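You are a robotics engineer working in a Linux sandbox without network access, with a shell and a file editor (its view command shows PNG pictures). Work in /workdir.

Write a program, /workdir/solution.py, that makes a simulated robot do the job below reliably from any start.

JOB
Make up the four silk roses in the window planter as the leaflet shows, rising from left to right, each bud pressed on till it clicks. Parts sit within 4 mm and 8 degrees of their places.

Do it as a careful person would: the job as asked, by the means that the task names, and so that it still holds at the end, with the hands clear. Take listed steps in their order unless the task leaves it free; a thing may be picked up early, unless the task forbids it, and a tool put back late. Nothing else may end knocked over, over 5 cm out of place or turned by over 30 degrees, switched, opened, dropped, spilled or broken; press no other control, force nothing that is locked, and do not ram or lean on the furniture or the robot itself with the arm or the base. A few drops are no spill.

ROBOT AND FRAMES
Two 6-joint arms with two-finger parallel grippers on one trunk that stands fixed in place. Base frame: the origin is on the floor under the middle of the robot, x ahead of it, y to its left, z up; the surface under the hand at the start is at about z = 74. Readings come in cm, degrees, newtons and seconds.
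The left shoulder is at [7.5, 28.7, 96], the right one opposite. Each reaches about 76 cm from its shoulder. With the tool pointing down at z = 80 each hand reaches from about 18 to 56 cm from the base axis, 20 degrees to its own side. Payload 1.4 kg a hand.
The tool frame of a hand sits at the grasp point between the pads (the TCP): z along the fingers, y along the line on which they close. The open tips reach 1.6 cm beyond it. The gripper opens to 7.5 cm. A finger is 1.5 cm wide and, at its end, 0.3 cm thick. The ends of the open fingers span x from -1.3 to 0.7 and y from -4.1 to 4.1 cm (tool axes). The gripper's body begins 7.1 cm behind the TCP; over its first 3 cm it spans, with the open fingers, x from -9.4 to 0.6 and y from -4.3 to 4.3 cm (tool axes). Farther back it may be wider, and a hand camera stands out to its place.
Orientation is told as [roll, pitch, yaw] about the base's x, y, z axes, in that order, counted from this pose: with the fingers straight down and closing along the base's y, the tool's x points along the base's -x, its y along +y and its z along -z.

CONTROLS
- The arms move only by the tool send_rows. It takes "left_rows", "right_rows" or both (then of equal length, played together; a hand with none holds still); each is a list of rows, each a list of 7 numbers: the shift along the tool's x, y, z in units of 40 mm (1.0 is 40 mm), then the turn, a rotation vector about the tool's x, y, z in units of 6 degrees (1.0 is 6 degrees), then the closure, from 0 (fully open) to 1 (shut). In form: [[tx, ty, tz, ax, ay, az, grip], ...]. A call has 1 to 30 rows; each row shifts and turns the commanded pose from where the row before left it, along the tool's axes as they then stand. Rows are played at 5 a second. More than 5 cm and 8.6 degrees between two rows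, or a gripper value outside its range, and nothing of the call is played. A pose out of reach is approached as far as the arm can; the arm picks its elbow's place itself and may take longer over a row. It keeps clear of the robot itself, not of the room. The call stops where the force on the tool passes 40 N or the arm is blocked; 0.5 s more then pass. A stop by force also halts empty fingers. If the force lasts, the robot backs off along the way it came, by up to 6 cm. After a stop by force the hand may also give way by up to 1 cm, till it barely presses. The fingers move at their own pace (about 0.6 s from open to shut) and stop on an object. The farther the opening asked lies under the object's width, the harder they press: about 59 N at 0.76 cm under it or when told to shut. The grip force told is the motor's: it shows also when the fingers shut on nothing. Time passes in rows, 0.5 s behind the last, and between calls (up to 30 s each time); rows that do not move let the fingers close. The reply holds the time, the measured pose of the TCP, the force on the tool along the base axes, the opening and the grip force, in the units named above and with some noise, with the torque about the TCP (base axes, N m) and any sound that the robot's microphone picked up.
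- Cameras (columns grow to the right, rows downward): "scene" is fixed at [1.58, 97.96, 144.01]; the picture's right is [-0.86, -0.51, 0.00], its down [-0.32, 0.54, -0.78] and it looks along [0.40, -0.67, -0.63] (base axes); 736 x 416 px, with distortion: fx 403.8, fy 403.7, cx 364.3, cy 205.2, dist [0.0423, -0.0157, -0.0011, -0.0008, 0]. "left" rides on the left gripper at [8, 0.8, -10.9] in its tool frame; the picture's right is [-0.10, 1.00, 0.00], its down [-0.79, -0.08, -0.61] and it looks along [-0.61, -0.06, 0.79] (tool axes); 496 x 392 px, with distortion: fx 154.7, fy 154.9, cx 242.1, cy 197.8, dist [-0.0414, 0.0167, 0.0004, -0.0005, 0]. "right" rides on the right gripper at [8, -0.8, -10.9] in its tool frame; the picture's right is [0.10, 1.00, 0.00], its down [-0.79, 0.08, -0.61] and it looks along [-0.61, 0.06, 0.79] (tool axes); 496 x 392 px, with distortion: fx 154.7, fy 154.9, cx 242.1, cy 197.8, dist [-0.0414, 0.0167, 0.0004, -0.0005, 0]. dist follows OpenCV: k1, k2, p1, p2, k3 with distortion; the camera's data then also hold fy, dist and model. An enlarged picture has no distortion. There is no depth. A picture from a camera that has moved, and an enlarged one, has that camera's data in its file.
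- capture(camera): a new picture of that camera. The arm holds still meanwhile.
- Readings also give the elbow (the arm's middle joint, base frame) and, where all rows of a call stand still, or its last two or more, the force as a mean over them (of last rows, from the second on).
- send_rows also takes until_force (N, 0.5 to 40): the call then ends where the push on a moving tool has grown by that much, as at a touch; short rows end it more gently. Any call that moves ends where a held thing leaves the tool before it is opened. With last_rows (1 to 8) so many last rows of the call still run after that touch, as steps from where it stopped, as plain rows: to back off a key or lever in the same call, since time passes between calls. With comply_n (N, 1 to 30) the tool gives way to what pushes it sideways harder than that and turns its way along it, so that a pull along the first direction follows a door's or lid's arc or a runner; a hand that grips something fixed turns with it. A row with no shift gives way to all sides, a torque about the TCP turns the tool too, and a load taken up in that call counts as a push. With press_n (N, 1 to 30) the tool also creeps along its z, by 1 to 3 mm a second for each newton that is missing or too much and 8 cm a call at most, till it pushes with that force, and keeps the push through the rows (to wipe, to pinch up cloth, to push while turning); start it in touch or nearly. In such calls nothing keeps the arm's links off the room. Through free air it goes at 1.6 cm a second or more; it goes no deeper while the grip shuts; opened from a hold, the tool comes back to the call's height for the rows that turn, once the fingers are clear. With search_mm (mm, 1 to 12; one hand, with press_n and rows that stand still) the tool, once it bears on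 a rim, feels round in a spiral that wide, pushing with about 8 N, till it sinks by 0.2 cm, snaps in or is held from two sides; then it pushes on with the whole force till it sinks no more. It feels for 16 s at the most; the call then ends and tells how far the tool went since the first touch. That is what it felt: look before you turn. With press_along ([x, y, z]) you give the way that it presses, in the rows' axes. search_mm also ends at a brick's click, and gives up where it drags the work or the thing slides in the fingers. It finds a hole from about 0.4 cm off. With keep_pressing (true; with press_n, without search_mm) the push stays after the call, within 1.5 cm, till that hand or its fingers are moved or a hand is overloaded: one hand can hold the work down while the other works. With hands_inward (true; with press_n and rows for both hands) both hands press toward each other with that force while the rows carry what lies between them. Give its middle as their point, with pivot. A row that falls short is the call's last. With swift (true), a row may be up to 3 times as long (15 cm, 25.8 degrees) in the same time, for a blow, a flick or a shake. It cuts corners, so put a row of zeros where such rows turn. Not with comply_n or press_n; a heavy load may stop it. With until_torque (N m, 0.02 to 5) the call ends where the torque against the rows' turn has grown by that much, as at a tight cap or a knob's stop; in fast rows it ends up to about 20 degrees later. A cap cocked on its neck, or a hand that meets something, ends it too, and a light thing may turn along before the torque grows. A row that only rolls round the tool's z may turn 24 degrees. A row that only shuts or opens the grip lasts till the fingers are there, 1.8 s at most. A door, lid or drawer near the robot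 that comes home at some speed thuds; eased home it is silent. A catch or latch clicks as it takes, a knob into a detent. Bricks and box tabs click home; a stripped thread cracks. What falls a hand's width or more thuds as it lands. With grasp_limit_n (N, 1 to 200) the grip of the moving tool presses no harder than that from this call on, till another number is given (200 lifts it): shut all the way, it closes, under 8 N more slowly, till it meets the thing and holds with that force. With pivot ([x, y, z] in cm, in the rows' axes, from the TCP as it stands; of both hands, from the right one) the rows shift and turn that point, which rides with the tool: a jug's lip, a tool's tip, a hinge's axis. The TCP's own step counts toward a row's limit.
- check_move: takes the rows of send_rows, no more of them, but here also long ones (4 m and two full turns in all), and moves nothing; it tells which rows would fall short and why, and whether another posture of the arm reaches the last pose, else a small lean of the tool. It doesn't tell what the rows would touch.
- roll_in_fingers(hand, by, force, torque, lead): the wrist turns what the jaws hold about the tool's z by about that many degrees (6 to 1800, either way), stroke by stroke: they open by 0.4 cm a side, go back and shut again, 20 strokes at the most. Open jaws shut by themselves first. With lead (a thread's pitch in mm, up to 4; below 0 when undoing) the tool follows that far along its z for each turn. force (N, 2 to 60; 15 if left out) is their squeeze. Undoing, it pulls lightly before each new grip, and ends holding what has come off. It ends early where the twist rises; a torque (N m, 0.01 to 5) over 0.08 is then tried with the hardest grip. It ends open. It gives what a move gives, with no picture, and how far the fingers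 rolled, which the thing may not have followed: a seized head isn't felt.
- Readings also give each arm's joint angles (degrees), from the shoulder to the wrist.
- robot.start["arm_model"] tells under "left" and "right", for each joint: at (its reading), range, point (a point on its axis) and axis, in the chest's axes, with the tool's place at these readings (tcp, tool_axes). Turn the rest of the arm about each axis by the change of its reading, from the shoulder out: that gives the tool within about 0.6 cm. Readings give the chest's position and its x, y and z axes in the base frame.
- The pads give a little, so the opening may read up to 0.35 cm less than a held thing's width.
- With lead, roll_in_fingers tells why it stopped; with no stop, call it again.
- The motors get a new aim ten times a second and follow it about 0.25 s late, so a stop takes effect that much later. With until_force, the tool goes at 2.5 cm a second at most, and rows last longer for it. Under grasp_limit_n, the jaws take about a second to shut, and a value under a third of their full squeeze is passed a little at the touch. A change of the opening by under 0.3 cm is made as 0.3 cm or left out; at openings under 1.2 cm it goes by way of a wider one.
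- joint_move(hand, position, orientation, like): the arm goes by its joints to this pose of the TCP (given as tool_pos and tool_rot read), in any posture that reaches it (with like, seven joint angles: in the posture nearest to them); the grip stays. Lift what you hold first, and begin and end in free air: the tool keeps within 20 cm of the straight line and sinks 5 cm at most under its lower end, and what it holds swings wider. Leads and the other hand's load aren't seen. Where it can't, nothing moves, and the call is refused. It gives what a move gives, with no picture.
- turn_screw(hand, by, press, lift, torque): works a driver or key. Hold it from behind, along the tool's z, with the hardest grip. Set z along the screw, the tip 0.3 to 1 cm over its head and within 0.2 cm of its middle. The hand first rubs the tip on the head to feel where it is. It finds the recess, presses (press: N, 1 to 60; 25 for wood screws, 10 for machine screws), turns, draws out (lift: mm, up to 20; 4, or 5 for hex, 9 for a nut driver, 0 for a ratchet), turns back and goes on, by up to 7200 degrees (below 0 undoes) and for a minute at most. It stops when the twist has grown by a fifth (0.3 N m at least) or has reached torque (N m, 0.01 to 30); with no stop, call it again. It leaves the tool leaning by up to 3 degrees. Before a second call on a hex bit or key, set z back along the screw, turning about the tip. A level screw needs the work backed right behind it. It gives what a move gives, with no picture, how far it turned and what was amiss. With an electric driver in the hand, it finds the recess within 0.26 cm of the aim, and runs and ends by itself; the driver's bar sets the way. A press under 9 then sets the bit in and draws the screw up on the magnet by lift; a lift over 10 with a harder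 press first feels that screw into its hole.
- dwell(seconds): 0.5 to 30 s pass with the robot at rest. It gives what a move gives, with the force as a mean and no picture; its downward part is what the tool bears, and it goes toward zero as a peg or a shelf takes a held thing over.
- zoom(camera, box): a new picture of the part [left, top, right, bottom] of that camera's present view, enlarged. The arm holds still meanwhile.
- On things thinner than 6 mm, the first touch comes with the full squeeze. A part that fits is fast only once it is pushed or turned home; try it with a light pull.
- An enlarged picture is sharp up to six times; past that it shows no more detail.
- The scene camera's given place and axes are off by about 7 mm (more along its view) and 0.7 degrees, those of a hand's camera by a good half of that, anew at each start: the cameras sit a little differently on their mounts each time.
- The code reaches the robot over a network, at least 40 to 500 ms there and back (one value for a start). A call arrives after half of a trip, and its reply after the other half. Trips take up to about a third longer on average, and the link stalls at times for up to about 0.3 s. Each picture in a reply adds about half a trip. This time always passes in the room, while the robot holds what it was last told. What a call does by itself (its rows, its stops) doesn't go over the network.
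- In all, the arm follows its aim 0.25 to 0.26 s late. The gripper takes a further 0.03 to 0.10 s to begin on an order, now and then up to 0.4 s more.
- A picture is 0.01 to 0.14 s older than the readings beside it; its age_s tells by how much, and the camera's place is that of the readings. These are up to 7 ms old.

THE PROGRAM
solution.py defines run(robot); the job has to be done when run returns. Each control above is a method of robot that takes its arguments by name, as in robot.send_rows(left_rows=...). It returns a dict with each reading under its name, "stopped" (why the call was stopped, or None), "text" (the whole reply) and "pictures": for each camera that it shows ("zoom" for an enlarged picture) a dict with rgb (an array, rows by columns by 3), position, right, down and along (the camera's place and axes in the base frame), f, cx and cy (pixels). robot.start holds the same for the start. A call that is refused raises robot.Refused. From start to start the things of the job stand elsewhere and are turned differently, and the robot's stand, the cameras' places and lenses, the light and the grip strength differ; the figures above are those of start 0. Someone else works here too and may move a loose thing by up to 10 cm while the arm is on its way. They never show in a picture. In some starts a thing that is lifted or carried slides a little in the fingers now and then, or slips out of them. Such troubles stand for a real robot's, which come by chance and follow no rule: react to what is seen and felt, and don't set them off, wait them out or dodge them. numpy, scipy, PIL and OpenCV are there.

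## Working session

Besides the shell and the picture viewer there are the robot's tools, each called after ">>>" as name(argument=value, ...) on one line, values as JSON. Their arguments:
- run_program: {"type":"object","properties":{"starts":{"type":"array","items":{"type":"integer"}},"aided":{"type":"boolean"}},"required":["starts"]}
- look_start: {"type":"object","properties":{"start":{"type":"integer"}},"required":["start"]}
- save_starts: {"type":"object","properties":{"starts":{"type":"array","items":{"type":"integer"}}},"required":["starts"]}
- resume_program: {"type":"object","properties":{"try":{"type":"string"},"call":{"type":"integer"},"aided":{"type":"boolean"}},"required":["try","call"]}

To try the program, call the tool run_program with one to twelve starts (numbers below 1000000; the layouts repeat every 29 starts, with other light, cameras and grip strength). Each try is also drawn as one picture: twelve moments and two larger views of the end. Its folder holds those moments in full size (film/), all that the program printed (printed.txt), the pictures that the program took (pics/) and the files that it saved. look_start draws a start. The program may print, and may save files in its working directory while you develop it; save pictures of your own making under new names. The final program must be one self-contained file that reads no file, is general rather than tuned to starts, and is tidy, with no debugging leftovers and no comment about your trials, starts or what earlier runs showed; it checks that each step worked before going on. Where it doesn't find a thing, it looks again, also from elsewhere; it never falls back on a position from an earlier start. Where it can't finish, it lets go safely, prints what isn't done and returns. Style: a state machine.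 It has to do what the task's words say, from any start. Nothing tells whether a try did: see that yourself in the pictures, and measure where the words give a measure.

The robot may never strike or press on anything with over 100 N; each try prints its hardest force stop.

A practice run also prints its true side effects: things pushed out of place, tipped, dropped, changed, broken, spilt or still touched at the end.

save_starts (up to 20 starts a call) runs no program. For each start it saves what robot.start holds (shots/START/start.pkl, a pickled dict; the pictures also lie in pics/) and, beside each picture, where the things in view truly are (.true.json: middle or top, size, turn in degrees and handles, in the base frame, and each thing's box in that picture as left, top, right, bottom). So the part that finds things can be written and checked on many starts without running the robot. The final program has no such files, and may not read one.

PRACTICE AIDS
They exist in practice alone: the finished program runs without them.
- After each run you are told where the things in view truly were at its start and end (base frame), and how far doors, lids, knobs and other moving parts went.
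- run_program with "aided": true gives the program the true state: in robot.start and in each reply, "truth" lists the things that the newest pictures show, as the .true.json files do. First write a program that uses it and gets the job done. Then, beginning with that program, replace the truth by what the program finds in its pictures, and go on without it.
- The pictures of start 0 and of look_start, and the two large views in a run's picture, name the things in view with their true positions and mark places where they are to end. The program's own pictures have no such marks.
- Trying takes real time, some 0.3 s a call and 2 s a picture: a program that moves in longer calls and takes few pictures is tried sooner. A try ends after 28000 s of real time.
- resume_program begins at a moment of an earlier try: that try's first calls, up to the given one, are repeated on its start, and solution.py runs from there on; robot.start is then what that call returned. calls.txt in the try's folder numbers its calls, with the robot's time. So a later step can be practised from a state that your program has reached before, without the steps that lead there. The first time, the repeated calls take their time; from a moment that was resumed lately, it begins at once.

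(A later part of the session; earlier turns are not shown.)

```bash
cd /workdir; ls; ls src dev runs; cat build.sh; wc -l src/*.py
```

```text
build.sh
dev
mont.py
pics
runs
shots
show.py
solution.py
src
start0
dev:
cal
cal_006_start0.pkl
cal_006_start11.pkl
cal_006_start7.pkl
cal_try.py
col.py
core.py
data.pkl
dl.py
exp1.py
exp2.py
exp3.py
exp4.py
fake.py
fitk.py
kin.py
log.pkl
m1.py
m2.py
pick_survey.py
rec.pkl
rec.py
sfm.py
sfm_005_start0.pkl
sfm_005_start5.pkl
sfm_005_start8.pkl
sfmpts_005_start0.pkl
sfmpts_005_start5.pkl
sfmpts_005_start8.pkl
shapefit.py
t0.py
t1.py
t2.py
t_cal.py
t_col.py
t_cov.py
t_cov2.py
t_ext.py
t_fin.py
t_k.py
t_lev.py
t_lm.py
t_map.py
t_pl.py

runs:
003_start0
004_start0
005_start0
005_start5
005_start8
006_start0
006_start11
006_start7
007_start0
007_start29
008_start0
009_start0
009_start1
009_start10
009_start11
009_start2
009_start3
009_start4
009_start5
009_start6
009_start7
009_start8
009_start9

src:
00_head.py
10_geom.py
20_view.py
25_shapes.py
30_calib.py
50_world.py
60_arm.py
#!/bin/bash
# usage: build.sh [extra dev files]  -> dev/core.py (library) and solution.py
cd /workdir; cat src/*.py > dev/core.py
cat dev/core.py "$@" > solution.py
   20 src/00_head.py
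  232 src/10_geom.py
  120 src/20_view.py
  194 src/25_shapes.py
  144 src/30_calib.py
  285 src/50_world.py
   80 src/60_arm.py
 1075 total
```

```bash
cd /workdir; cat src/00_head.py src/10_geom.py src/20_view.py
```

```text
"""Makes up the planter of four silk roses with two arms.

The robot first calibrates its arms from its own pictures and maps the table. A state machine
then takes the parts in the leaflet's order (stems, sprigs, calyxes, petal rings, buds), sets each
in its place by sight and touch, and checks it before it goes on. Parts that lie the wrong way up,
or out of reach of the hand that fits them, are first set down and taken anew.

Lengths are in cm and angles in radians; poses are 4 x 4 matrices in the base frame.
"""
import copy
import itertools
from dataclasses import dataclass
from enum import Enum, auto

import cv2
import numpy as np
from scipy import ndimage
from scipy.spatial import cKDTree
from scipy.spatial.transform import Rotation

# ---------------------------------------------------------------------------------------------
# Geometry
# ---------------------------------------------------------------------------------------------

DEG = np.pi / 180
X, Y, Z = np.eye(3)
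TABLE_Z = 74.0
TOOL_DOWN = np.diag([-1.0, 1.0, -1.0])


def norm(v):
    return np.sqrt(np.einsum("...i,...i", v, v))


def unit(v):
    return np.asarray(v, float) / (norm(v)[..., None] + 1e-12)


def angle_between(a, b):
    return np.arccos(np.clip((unit(a) * unit(b)).sum(-1), -1, 1))


def wrapped(angle):
    return (angle + np.pi) % (2 * np.pi) - np.pi


def rot(vector):
    return cv2.Rodrigues(np.asarray(vector, float))[0]


def rotvec(R):
    return Rotation.from_matrix(R).as_rotvec()


def about(axis, angle):
    """Rotation about coordinate axis 0, 1 or 2, for one angle or an array of them."""
    i, j = (axis + 1) % 3, (axis + 2) % 3
    R = np.zeros(np.shape(angle) + (3, 3))
    R[..., axis, axis] = 1
    R[..., i, i] = R[..., j, j] = np.cos(angle)
    R[..., j, i] = np.sin(angle)
    R[..., i, j] = -R[..., j, i]
    return R


def swing(a, b):
    """The smallest rotation that takes direction a to direction b."""
    axis = np.cross(a, b)
    if norm(axis) < 1e-9:
        axis = np.cross(a, [0.6, 0.8, 0.1])
    return rot(unit(axis) * angle_between(a, b))


def pose(R, p):
    T = np.zeros(np.broadcast_shapes(np.shape(R)[:-2], np.shape(p)[:-1]) + (4, 4))
    T[..., :3, :3], T[..., :3, 3], T[..., 3, 3] = R, p, 1
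    return T


def inverse(T):
    R = T[..., :3, :3].swapaxes(-1, -2)
    return pose(R, -(R @ T[..., :3, 3:])[..., 0])


def shifted(T, by):
    return pose(T[..., :3, :3], T[..., :3, 3] + by)


def transform(T, points):
    """Points (one, or n x 3) carried by one pose or by each of a stack of poses."""
    points = np.asarray(points, float)
    if points.ndim == 1:
        return T[..., :3, :3] @ points + T[..., :3, 3]
    return points @ T[..., :3, :3].swapaxes(-1, -2) + T[..., None, :3, 3]


def straight(A, B, step=1.0, turn=5 * DEG):
    """Poses along the straight way from A to B, without A."""
    shift, spin = B[:3, 3] - A[:3, 3], rotvec(A[:3, :3].T @ B[:3, :3])
    n = int(max(norm(shift) / step, norm(spin) / turn)) + 1
    return np.array([pose(A[:3, :3] @ rot(spin * s), A[:3, 3] + shift * s)
                     for s in np.arange(1, n + 1) / n])


def lattice(low, high, step):
    """Points that fill a box, faces included."""
    axes = [np.linspace(a, b, int(np.ceil((b - a) / step - 1e-9)) + 1) for a, b in zip(low, high)]
    return np.stack(np.meshgrid(*axes, indexing="ij"), -1).reshape(-1, 3)


def corners(low, high):
    return np.array(list(itertools.product(*zip(low, high))), float)


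def thinned(points, count):
    """So many of the points, spread as widely as can be, beginning with the first."""
    chosen, distance = [0], np.full(len(points), np.inf)
    while len(chosen) < min(count, len(points)):
        distance = np.minimum(distance, norm(points - points[chosen[-1]]))
        chosen.append(distance.argmax())
    return points[chosen]


def lathe(profile, sides=32):
    """Circles about z, from (radius, height) pairs."""
    a = np.arange(sides) * 2 * np.pi / sides
    return np.concatenate([np.c_[r * np.cos(a), r * np.sin(a), np.full(sides, z)] for r, z in profile])


# ---------------------------------------------------------------------------------------------
# The arms: kinematics, and the errors between the motors' readings and the true hand
# ---------------------------------------------------------------------------------------------

SHOULDER = {"left": np.array([6.0, 30.0, 96.0]), "right": np.array([6.0, -30.0, 96.0])}
UPPER_ARM, FOREARM, FOREARM_BEND, WRIST_LINK, SHOULDER_LINK = 26.4, 25.23, 13.76 * DEG, 7.4, 2.0
WRIST_TO_TCP = np.array([4.4, 0.0, 16.63])
# Joints: azimuth, shoulder, elbow, wrist pitch, wrist swing, roll.
JOINT_LOW = np.array([-140, -88, 32, -88, -88, -118]) * DEG
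JOINT_HIGH = np.array([140, 118, 175, 88, 88, 118]) * DEG
JOINT_USUAL = np.array([0, 10, 90, 60, 0, 0]) * DEG
CAMERA_MOUNT = {"left": pose(rot(np.array([-28.41, -31.38, 91.83]) * DEG), [8.0, 0.79, -11.03]),
                "right": pose(rot(np.array([-30.54, -27.74, 81.17]) * DEG), [8.0, -0.79, -10.9])}


def link_frames(side, q, flaws=np.tile(np.eye(4), (5, 1, 1))):
    """Poses at the shoulder, the elbow, the wrist's two pivots and the TCP."""
    q = np.moveaxis(q, -1, 0)
    base = pose(np.eye(3), SHOULDER[side]) @ flaws[0] @ pose(about(2, q[0]), np.zeros(3))
    shoulder = base @ flaws[1] @ pose(about(1, q[1]), SHOULDER_LINK * X)
    elbow = shoulder @ pose(about(1, q[2] - FOREARM_BEND), UPPER_ARM * Z) @ flaws[2]
    pitch = elbow @ pose(about(1, q[3] + FOREARM_BEND), FOREARM * Z) @ flaws[3]
    wrist = pitch @ pose(about(0, q[4]), WRIST_LINK * Z) @ flaws[4] @ pose(about(2, q[5]), np.zeros(3))
    return shoulder, elbow, pitch, wrist, wrist @ pose(np.eye(3), WRIST_TO_TCP)


def forward(side, q):
    return link_frames(side, q)[-1]


def joints_for(side, T):
    """Joint angles for TCP poses; the elbow comes out straight where a pose is out of reach."""
    R = T[..., :3, :3]
    w = T[..., :3, 3] - R @ WRIST_TO_TCP - SHOULDER[side]
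    azimuth = np.arctan2(w[..., 1], w[..., 0])
    M = about(2, -azimuth) @ R
    pitch = np.arctan2(M[..., 0, 2], M[..., 2, 2]) % (2 * np.pi)
    out = norm(w[..., :2]) - SHOULDER_LINK - WRIST_LINK * np.sin(pitch)
    up = w[..., 2] - WRIST_LINK * np.cos(pitch)
    c = np.clip((out ** 2 + up ** 2 - UPPER_ARM ** 2 - FOREARM ** 2) / (2 * UPPER_ARM * FOREARM), -1, 1)
    bend = np.arccos(c)
    shoulder = np.arctan2(out, up) - np.arctan2(FOREARM * np.sin(bend), UPPER_ARM + FOREARM * c)
    elbow = bend + FOREARM_BEND
    return np.stack([azimuth, shoulder, elbow, pitch - shoulder - elbow,
                     -np.arcsin(np.clip(M[..., 1, 2], -1, 1)), np.arctan2(M[..., 1, 0], M[..., 1, 1])], -1)


def gravity_torques(side, q):
    """Rough torques (N m) of the links' weights about the joints."""
    shoulder, elbow, pitch, wrist, _ = link_frames(side, q)
    joints = [(shoulder, 1), (elbow, 1), (pitch, 1), (pitch @ pose(np.eye(3), WRIST_LINK * Z), 0), (wrist, 2)]
    weights = [(13.7, transform(shoulder, UPPER_ARM / 2 * Z)), (9.8, transform(elbow, FOREARM / 2 * Z)),
               (4.6, transform(pitch, WRIST_LINK / 2 * Z)), (3.9, transform(wrist, 2 * Z)),
               (6.9, transform(wrist, [-0.5, 0, 8]))]
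    torques = np.zeros(np.shape(q))
    for j, (frame, axis) in enumerate(joints):
        moment = sum(newtons * (centre - frame[..., :3, 3]) for newtons, centre in weights[j:])
        torques[..., j + 1] = (np.cross(Z, moment) * frame[..., :3, axis]).sum(-1) / 100
    return torques


class ArmModel:
    """Where the hand and its camera truly are, given the joint angles that the motors read."""

    # Rows of six: the joints' offsets, sag per N m, play and gain; then turn and shift of the camera,
    # of the arm's base and of its four links.
    USUAL = np.r_[np.zeros(6), np.array([0, 0.04, 0.12, 0.22, 0.35, 0]) * DEG,
                  np.array([0, 0, 0, 0.12, 0.15, 0.3]) * DEG, np.zeros(42)]
    SPREAD = np.r_[np.array([0.5, 0.6, 0.6, 3, 3, 3]) * DEG, np.array([1e-3, 0.03, 0.08, 0.2, 0.4, 1e-3]) * DEG,
                   np.array([1e-3, 0.03, 1e-3, 0.08, 0.12, 0.15]) * DEG, [0.002, 0.002, 0.003, 0.003, 0.006, 0.002],
                   np.repeat([0.35 * DEG, 0.35, 0.3 * DEG, 1.0] + [0.12 * DEG, 0.06] * 4, 3)]

    def __init__(self, side):
        self.side = side
        self.fingers = np.eye(4)         # the TCP as the camera shows it, in the modelled TCP's frame
        self.white = np.ones(3)          # the table's colour in this hand's camera
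        self.set_errors(self.USUAL)

    def set_errors(self, errors):
        self.errors = errors
        camera, *self.flaws = [pose(rot(row[:3]), row[3:]) for row in errors[24:].reshape(-1, 6)]
        self.mount = CAMERA_MOUNT[self.side] @ camera

    def move_world(self, T):
        """Carries everything that this model tells along by the rigid motion T."""
        base = pose(np.eye(3), SHOULDER[self.side])
        flaw = inverse(base) @ T @ base @ self.flaws[0]
        self.set_errors(np.r_[self.errors[:30], rotvec(flaw[:3, :3]), flaw[:3, 3], self.errors[36:]])

    def flange(self, q):
        offset, sag, play, gain = self.errors[:24].reshape(4, 6)
        load = gravity_torques(self.side, q)
        true = q + offset + sag * load + play * np.tanh(load / 0.05) + gain * (q - JOINT_USUAL)
        return link_frames(self.side, true, self.flaws)[-1]

    def tool(self, q):
        return self.flange(q) @ self.fingers

    def camera(self, q):
        return self.flange(q) @ self.mount

    def camera_in_tool(self):
        return inverse(self.fingers) @ self.mount

    def posture(self, T):
        """The arm's true joint angles, roughly, with the hand truly at T."""
        return joints_for(self.side, shifted(T, -self.flaws[0][:3, 3]))

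    def joints(self, T):
        """The readings at which the hand is truly at T."""
        goal = self.posture(T)
        q = goal - self.errors[:6]
        for _ in range(3):
            q = q + goal - self.posture(self.tool(q))
        return q

    def slack(self, T):
        """Angle left to the nearest joint limit at true poses T; negative where out of reach."""
        true = self.posture(T)
        q = true - self.errors[:6]
        return np.minimum(np.minimum(q - JOINT_LOW, JOINT_HIGH - q).min(-1), true[..., 2] - JOINT_LOW[2])


# ---------------------------------------------------------------------------------------------
# Pictures
# ---------------------------------------------------------------------------------------------

FULL_OPEN = 7.5
# Sections through a finger: tool z, its x from and to, its thickness. First all that it fills,
# then its tip as the hand's camera sees it.
FINGER_SECTIONS = [(1.6, -0.55, 0.58, 0.33), (-0.8, -2.7, 0.58, 1.1), (-2.9, -5.0, 0.58, 2.5),
                   (-4.6, -9.3, 0.58, 4.0), (-7.0, -9.3, 0.58, 4.0)]
TIP_SECTIONS = [(1.6, -0.47, 0.55, 0.27), (-0.85, -2.48, 0.55, 0.76), (-2.9, -5.0, 0.55, 1.54)]
PLAIN, GREEN, YELLOW, PINK, RED, VIOLET, WOOD, PALE, DARK, HIDDEN = range(10)
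# Hue from and to (degrees), saturation from and to, once the table has been made grey.
COLOUR_RANGES = {WOOD: (18, 40, 0.24, 0.62), PALE: (50, 76, 0.14, 0.42), YELLOW: (39, 58, 0.42, 1.01),
                 GREEN: (72, 160, 0.2, 1.01), PINK: (-50, -11, 0.22, 1.01), RED: (-11, 10, 0.5, 1.01),
                 VIOLET: (-130, -60, 0.17, 1.01)}


def finger_pieces(opening, sections):
    pieces = []
    for sign in (-1, 1):
        cuts = [[(x, sign * (opening / 2 + y), z) for x in (x0, x1) for y in (0, thick)]
                for z, x0, x1, thick in sections]
        pieces += [np.array(a + b) for a, b in zip(cuts, cuts[1:])]
    return pieces


def gripper_pieces(opening):
    """The fingers and the gripper's body as convex pieces in the tool frame."""
    return [corners([-9.4, -5.0, -9.0], [0.6, 5.0, -6.3]), corners([-7.4, -3.0, -15.0], [-1.4, 3.0, -9.0]),
            *finger_pieces(opening, FINGER_SECTIONS)]


def camera_pose(picture):
    u, _, v = np.linalg.svd(np.array([picture["right"], picture["down"], picture["along"]]).T)
    return pose(u @ v, picture["position"])


class View:
    """An enlarged picture from a hand's camera; other_hand is the other arm's model, joints and opening."""

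    def __init__(self, model, picture, opening, other_hand):
        self.model, self.opening, self.other_hand = model, opening, other_hand
        self.rgb = np.ascontiguousarray(picture["rgb"], np.uint8)
        self.f, self.centre = picture["f"], np.array([picture["cx"], picture["cy"]])
        self.K = np.array([[self.f, 0, self.centre[0]], [0, self.f, self.centre[1]], [0, 0, 1]])
        self.size = np.array(self.rgb.shape[1::-1])
        self.q = joints_for(model.side, camera_pose(picture) @ inverse(CAMERA_MOUNT[model.side]))
        self.refresh()

    def refresh(self):
        """Works out the camera's pose and each pixel's colour class from the arm's present model."""
        self.T = self.model.camera(self.q)
        self.eye, self.tool = self.T[:3, 3], self.model.tool(self.q)
        balanced = cv2.GaussianBlur(self.rgb.astype(np.float32), (0, 0), 0.8) / self.model.white.astype(np.float32)
        hue, saturation, value = cv2.split(cv2.cvtColor(balanced, cv2.COLOR_RGB2HSV))
        hue = (hue + 180) % 360 - 180
        self.labels = np.zeros(hue.shape, np.uint8)
        for colour, (h0, h1, s0, s1) in COLOUR_RANGES.items():
            self.labels[(hue >= h0) & (hue < h1) & (saturation >= s0) & (saturation < s1)] = colour
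        self.labels[(hue >= 26) & (hue < 40) & (saturation >= 0.62)] = YELLOW
        self.labels[saturation * value < 6] = PLAIN
        model, q, opening = self.other_hand
        hands = ((self.tool, self.opening), (model.tool(q), opening))
        self.hide([transform(T, piece) for T, width in hands for piece in gripper_pieces(width)])

    def hide(self, pieces):
        margin = 2 * int(self.f / 250) + 3
        covered = cv2.dilate(self.silhouette(pieces), np.ones((margin, margin))) > 0
        self.labels = np.where(covered, HIDDEN, self.labels)

    def without(self, pieces):
        """A copy in which nothing counts that lies before or behind the convex pieces."""
        view = copy.copy(self)
        view.hide(pieces)
        return view

    def thickened(self, colour, pixels):
        """A copy in which the colour reaches so many pixels farther."""
        view = copy.copy(self)
        near = cv2.distanceTransform((self.labels != colour).astype(np.uint8), cv2.DIST_L2, 3) < pixels + 0.4
        view.labels = np.where(near, colour, self.labels)
        return view

    def project(self, points):
        """Pixels of points; those behind the camera come out far off the picture."""
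        local = (points - self.eye) @ self.T[:3, :3]
        return local[..., :2] / np.maximum(local[..., 2:], 0.05) * self.f + self.centre

    def depth(self, points):
        return (points - self.eye) @ self.T[:3, 2]

    def rays(self, pixels):
        flat = (np.asarray(pixels, float) - self.centre) / self.f
        return unit(np.concatenate([flat, np.ones(flat.shape[:-1] + (1,))], -1) @ self.T[:3, :3].T)

    def on_level(self, pixels, z):
        rays = self.rays(pixels)
        return self.eye + rays * (z - self.eye[2]) / np.minimum(rays[..., 2:], -1e-3)

    def contains(self, pixels, margin=0):
        inside = (pixels >= margin) & (pixels <= self.size - 1 - margin)
        return inside[..., 0] & inside[..., 1]

    def lookup(self, image, pixels, outside):
        inside = self.contains(pixels)
        spots = (pixels * inside[..., None] + 0.5).astype(int)
        return np.where(inside, image[spots[..., 1], spots[..., 0]], outside)

    def label_at(self, points):
        return self.lookup(self.labels, self.project(points), HIDDEN)

    def silhouette(self, pieces):
        mask = np.zeros(self.size[::-1], np.uint8)
        for piece in pieces:
            if self.depth(piece).max() > 1:
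                pixels = np.rint(np.clip(self.project(piece), -2e4, 2e4) * 8).astype(np.int32)
                cv2.fillConvexPoly(mask, cv2.convexHull(pixels), 1, shift=3)
        return mask
```

```bash
cd /workdir; cat src/25_shapes.py
```

```text
# ---------------------------------------------------------------------------------------------
# The kit's parts. Each has its origin at the middle of its foot and z along its hole.
# ---------------------------------------------------------------------------------------------

@dataclass
class Piece:
    """A convex piece of a thing, its colour, and how far its true outline may be from this one."""
    points: np.ndarray
    colour: int
    roughness: float


def above(pieces, height):
    """What shows of an upright thing's pieces above a height."""
    return [Piece(np.maximum(piece.points, [-np.inf, -np.inf, height]), piece.colour, piece.roughness)
            for piece in pieces if piece.points[:, 2].max() > height + 0.1]


def leaf(heading, root, tip, width, arch, peak):
    """A blade from root to tip (each radius and height), as two convex halves."""
    s = np.linspace(0, 1, 11)[:, None]
    root, tip = np.array([root[0], 0, root[1]]), np.array([tip[0], 0, tip[1]])
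    face = np.cross(unit(tip - root), Y)
    rib = root + s * (tip - root) + arch * 4 * s * (1 - s) * face
    half = (width / 2 * np.sin(np.pi * s ** peak) + 0.02) * Y
    blade = np.stack([rib - half, rib - 0.04 * face, rib + half], 1) @ about(2, heading).T
    return [blade[:6].reshape(-1, 3), blade[5:].reshape(-1, 3)]


class Shape:
    """A turned body (convex profiles of radius and height) with any leaves set evenly round it."""

    def __init__(self, name, profiles, roughness, grip_heights, leaves=0, **blade):
        self.name, self.roughness, self.grip_heights, self.leaves = name, roughness, grip_heights, leaves
        self.body = [lathe(profile) for profile in profiles]
        self.blades = [half for k in range(leaves) for half in leaf(2 * np.pi * (k / leaves + 0.25), **blade)]
        self.radii, self.heights = np.concatenate(profiles).T
        self.height = self.heights.max()
        self.middle = self.height / 2 * Z
        rings = [(self.radius_at(z), z) for z in np.linspace(0, self.height, int(self.height / 0.35) + 1)]
        self.core = np.concatenate([lathe([(r, z)], int(r * 14) + 3) for r, z in rings])
        self.skin = np.concatenate([self.core, *self.blades])
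        self.extent = norm(self.skin - self.middle).max()
        ribs = [half[7::9] for half in self.blades]
        self.marrow = np.concatenate([thinned(self.core * 0.95 + 0.05 * self.middle, 24), *ribs, *ribs])

    def radius_at(self, z):
        return np.interp(z, self.heights, self.radii)

    def pieces(self, colour, T=np.eye(4)):
        return ([Piece(transform(T, points), colour, self.roughness) for points in self.body]
                + [Piece(transform(T, points), colour, 0.07) for points in self.blades])

    def attitudes(self):
        """Rotations that cover every way in which it can lie."""
        step = np.pi / np.ceil(np.pi / min(1.3 / self.extent, 18 * DEG))
        spins = np.arange(0, 2 * np.pi / self.leaves, step) if self.leaves else [0]
        angles = [(heading, tilt, spin) for tilt in np.arange(0, np.pi + 0.01, step) for spin in spins
                  for heading in np.linspace(0, 2 * np.pi, int(2 * np.pi * abs(np.sin(tilt)) / step) + 2)[:-1]]
        return Rotation.from_euler("ZYZ", angles).as_matrix()


SPIKE = 7.2                              # a stem's thin end, from its collar to its tip


def stem_shape(name, length):
    collar = length - SPIKE
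    return Shape(name, [[(0.25, 0), (0.395, 0.2), (0.395, collar - 0.6)],
                        [(0.395, collar - 0.6), (0.59, collar - 0.2), (0.59, collar)],
                        [(0.215, collar), (0.215, length - 0.2), (0.15, length - 0.06), (0.03, length)]],
                 0.035, [length - 3.0])


STEMS = [stem_shape(f"{name} stem", 13.2 + 2 * i) for i, name in enumerate(("short", "middle", "tall", "tallest"))]
SPRIG = Shape("leaf sprig", [[(0.54, 0), (0.54, 4.0)]], 0.035, [3.1], leaves=2,
              root=(0.46, 0.48), tip=(4.2, 2.01), width=2.14, arch=0.265, peak=0.93)
CALYX = Shape("calyx", [[(0.6, 0), (0.88, 0.35), (0.9, 1.6)]], 0.035, [1.25], leaves=5,
              root=(0.9, 1.39), tip=(1.8, 1.17), width=0.55, arch=0.04, peak=0.65)
RING = Shape("petal ring", [[(0.95, 0), (2.03, 0.6), (2.56, 1.1), (2.8, 2.15), (2.57, 2.39)]], 0.1, [1.8])
BUD = Shape("bud", [[(0.82, 0), (1.18, 0.6), (1.37, 1.1), (1.57, 2.2), (1.54, 3.46), (1.37, 3.59)]], 0.06, [2.8])
ROSE_COLOURS = [YELLOW, PINK, RED, VIOLET]                          # from left to right
COLOUR_NAMES = {GREEN: "", YELLOW: "yellow ", PINK: "pink ", RED: "red ", VIOLET: "violet "}

PLANTER_HALF = np.array([16.0, 4.0])
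SOCKETS = np.array([[x, 0.0, 5.0] for x in (-12, -4, 4, 12)])       # from left to right
SOCKET_RIMS = [Piece(lathe([(0.99, -0.12), (0.99, 0)]) + socket, YELLOW, 0.04) for socket in SOCKETS]
RACK_HALF = np.array([9.0, 3.0])
RACK_HOLES = np.array([[x, 0.0, 0.8] for x in (-6.75, -2.25, 2.25, 6.75)])
TRAY_HALVES = np.array([(13.2, 2.6), (12.3, 2.6), (10.9, 3.05)])
PLANTER_HEIGHT, RACK_HEIGHT, TRAY_HEIGHT, PIN_HEIGHT = 5.0, 3.5, 1.2, 1.1


# ---------------------------------------------------------------------------------------------
# Fitting a thing's outline to pictures
# ---------------------------------------------------------------------------------------------

def outline(view, pieces, T):
    """Points on the visible outline of the pieces at T, their outward normals in the picture, and their piece."""
    placed = [transform(T, piece.points) for piece in pieces]
    points, normals, owners = [np.zeros((0, 3))], [np.zeros((0, 2))], [np.zeros(0, int)]
    for index, piece in enumerate(placed):
        pixels = view.project(piece)
        if view.depth(piece).min() < 2 or (pixels.max(0) < 0).any() or (pixels.min(0) > view.size).any():
            continue
        hull = cv2.convexHull(pixels.astype(np.float32), returnPoints=False).ravel()
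        following = np.r_[hull[1:], hull[0]]
        edges = pixels[following] - pixels[hull]
        ends = np.cumsum(norm(edges))
        along = np.arange(1.0, ends[-1], 3.0)
        edge = np.searchsorted(ends, along)
        back = ((ends[edge] - along) / norm(edges)[edge])[:, None]
        points.append(piece[hull[edge]] * back + piece[following[edge]] * (1 - back))
        normals.append(edges[edge, ::-1] * [1, -1])
        owners.append(np.full(len(edge), index))
    points, normals, owners = map(np.concatenate, (points, normals, owners))
    pixels, normals = view.project(points), unit(normals)
    beyond = pixels + 2.5 * normals
    seen = view.contains(pixels, 4) & (view.lookup(view.silhouette(placed), beyond, 0) == 0)
    seen &= (view.label_at(points) != HIDDEN) & (view.lookup(view.labels, beyond, HIDDEN) != HIDDEN)
    return points[seen], normals[seen], owners[seen]


def edge_offsets(view, pixels, normals, colours, reach):
    """How far out along each normal its colour ends (pixels), and whether it does so within reach."""
    steps = np.arange(-reach - 4, reach + 5)
    labels = view.lookup(view.labels, pixels[:, None] + normals[:, None] * steps[:, None], HIDDEN)
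    own = labels == colours[:, None]
    inside, outside = np.cumsum(own, 1), np.cumsum(~own & (labels != HIDDEN), 1)
    places = steps[3:-3] + 0.5
    clarity = np.minimum(inside[:, 3:-3] - inside[:, :-6], outside[:, 6:] - outside[:, 3:-3])
    best = (clarity - 1.5 * abs(places) / (reach + 2)).argmax(1)
    fine = places[best, None] + np.arange(-4, 4.1, 0.5)
    spots = (pixels[:, None] + normals[:, None] * fine[..., None]).astype(np.float32)
    profile = cv2.remap(view.rgb, spots[..., 0], spots[..., 1], cv2.INTER_LINEAR, borderMode=cv2.BORDER_REPLICATE)
    change = ndimage.gaussian_filter1d(profile.astype(float), 1.2, axis=1, order=1, mode="nearest")
    slope = (change * unit(change[:, 5:13].sum(1, keepdims=True))).sum(-1)
    weight = np.maximum(slope - 0.6 * slope.max(1, keepdims=True), 0) + 1e-9
    return (fine * weight).sum(1) / weight.sum(1), clarity[np.arange(len(best)), best] >= 2


@dataclass
class Fit:
    T: np.ndarray
    found: np.ndarray                    # for each view, the length of outline that lies on an edge
    sought: np.ndarray                   # for each view, the length of outline in sight
    doubt: float                         # how far off its place may still be

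    @property
    def agreement(self):
        return self.found.sum() / (self.sought.sum() + 0.5)

    @property
    def merit(self):
        return self.found.sum() * self.agreement ** 3


def fit_outline(pieces, T, views, spread, slack=0.6, steps=7, blur=0.03):
    """Moves pose T till the pieces' outline lies on edges in the views, sought up to slack away.

    spread tells how far T may be off: three turns about its own axes, then three shifts along the base's.
    blur tells how well the views agree with each other.
    """
    pivot = np.concatenate([piece.points for piece in pieces]).mean(0)
    colours, roughness = np.array([(piece.colour, piece.roughness) for piece in pieces]).T
    start, prior = T, np.diag(np.asarray(spread, float) ** -2)
    for step in range(steps):
        search = max(slack * 0.7 ** step, 0.1)
        centre, R = transform(T, pivot), T[:3, :3]
        H = prior.copy()
        g = -prior @ np.r_[rotvec(start[:3, :3].T @ R), centre - transform(start, pivot)]
        lengths = np.zeros((2, len(views)))
        for k, view in enumerate(views):
            points, normals, owners = outline(view, pieces, T)
            if len(points) < 5:
                continue
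            pixels = view.project(points)
            outward = np.c_[normals, -(normals * (pixels - view.centre)).sum(1) / view.f] @ view.T[:3, :3].T
            pixel, outward = view.depth(points) / view.f / norm(outward), unit(outward)
            noise = np.sqrt(roughness[owners] ** 2 + (0.5 * pixel) ** 2 + blur ** 2)
            reach = int(max(search, 2 * noise.max()) / np.median(pixel)) + 1
            offsets, found = edge_offsets(view, pixels, normals, colours[owners], reach)
            gaps = offsets * pixel
            weight = found / noise ** 2 / (1 + (gaps / np.maximum(2 * noise, search / 2)) ** 2) ** 2
            weight *= min(1.0, 20 / len(points))
            J = np.c_[np.cross(points - centre, outward) @ R, outward]
            H += J.T @ (J * weight[:, None])
            g += J.T @ (weight * gaps)
            lengths[:, k] = 3 * (pixel * found / (1 + (gaps / noise / 2) ** 4)).sum(), 3 * pixel.sum()
        move = np.linalg.solve(H, g)
        R = R @ rot(move[:3])
        T = pose(R, centre + move[3:] - R @ pivot)
    return Fit(T, *lengths, np.sqrt(np.linalg.eigvalsh(np.linalg.inv(H)[3:, 3:])[-1]))
```

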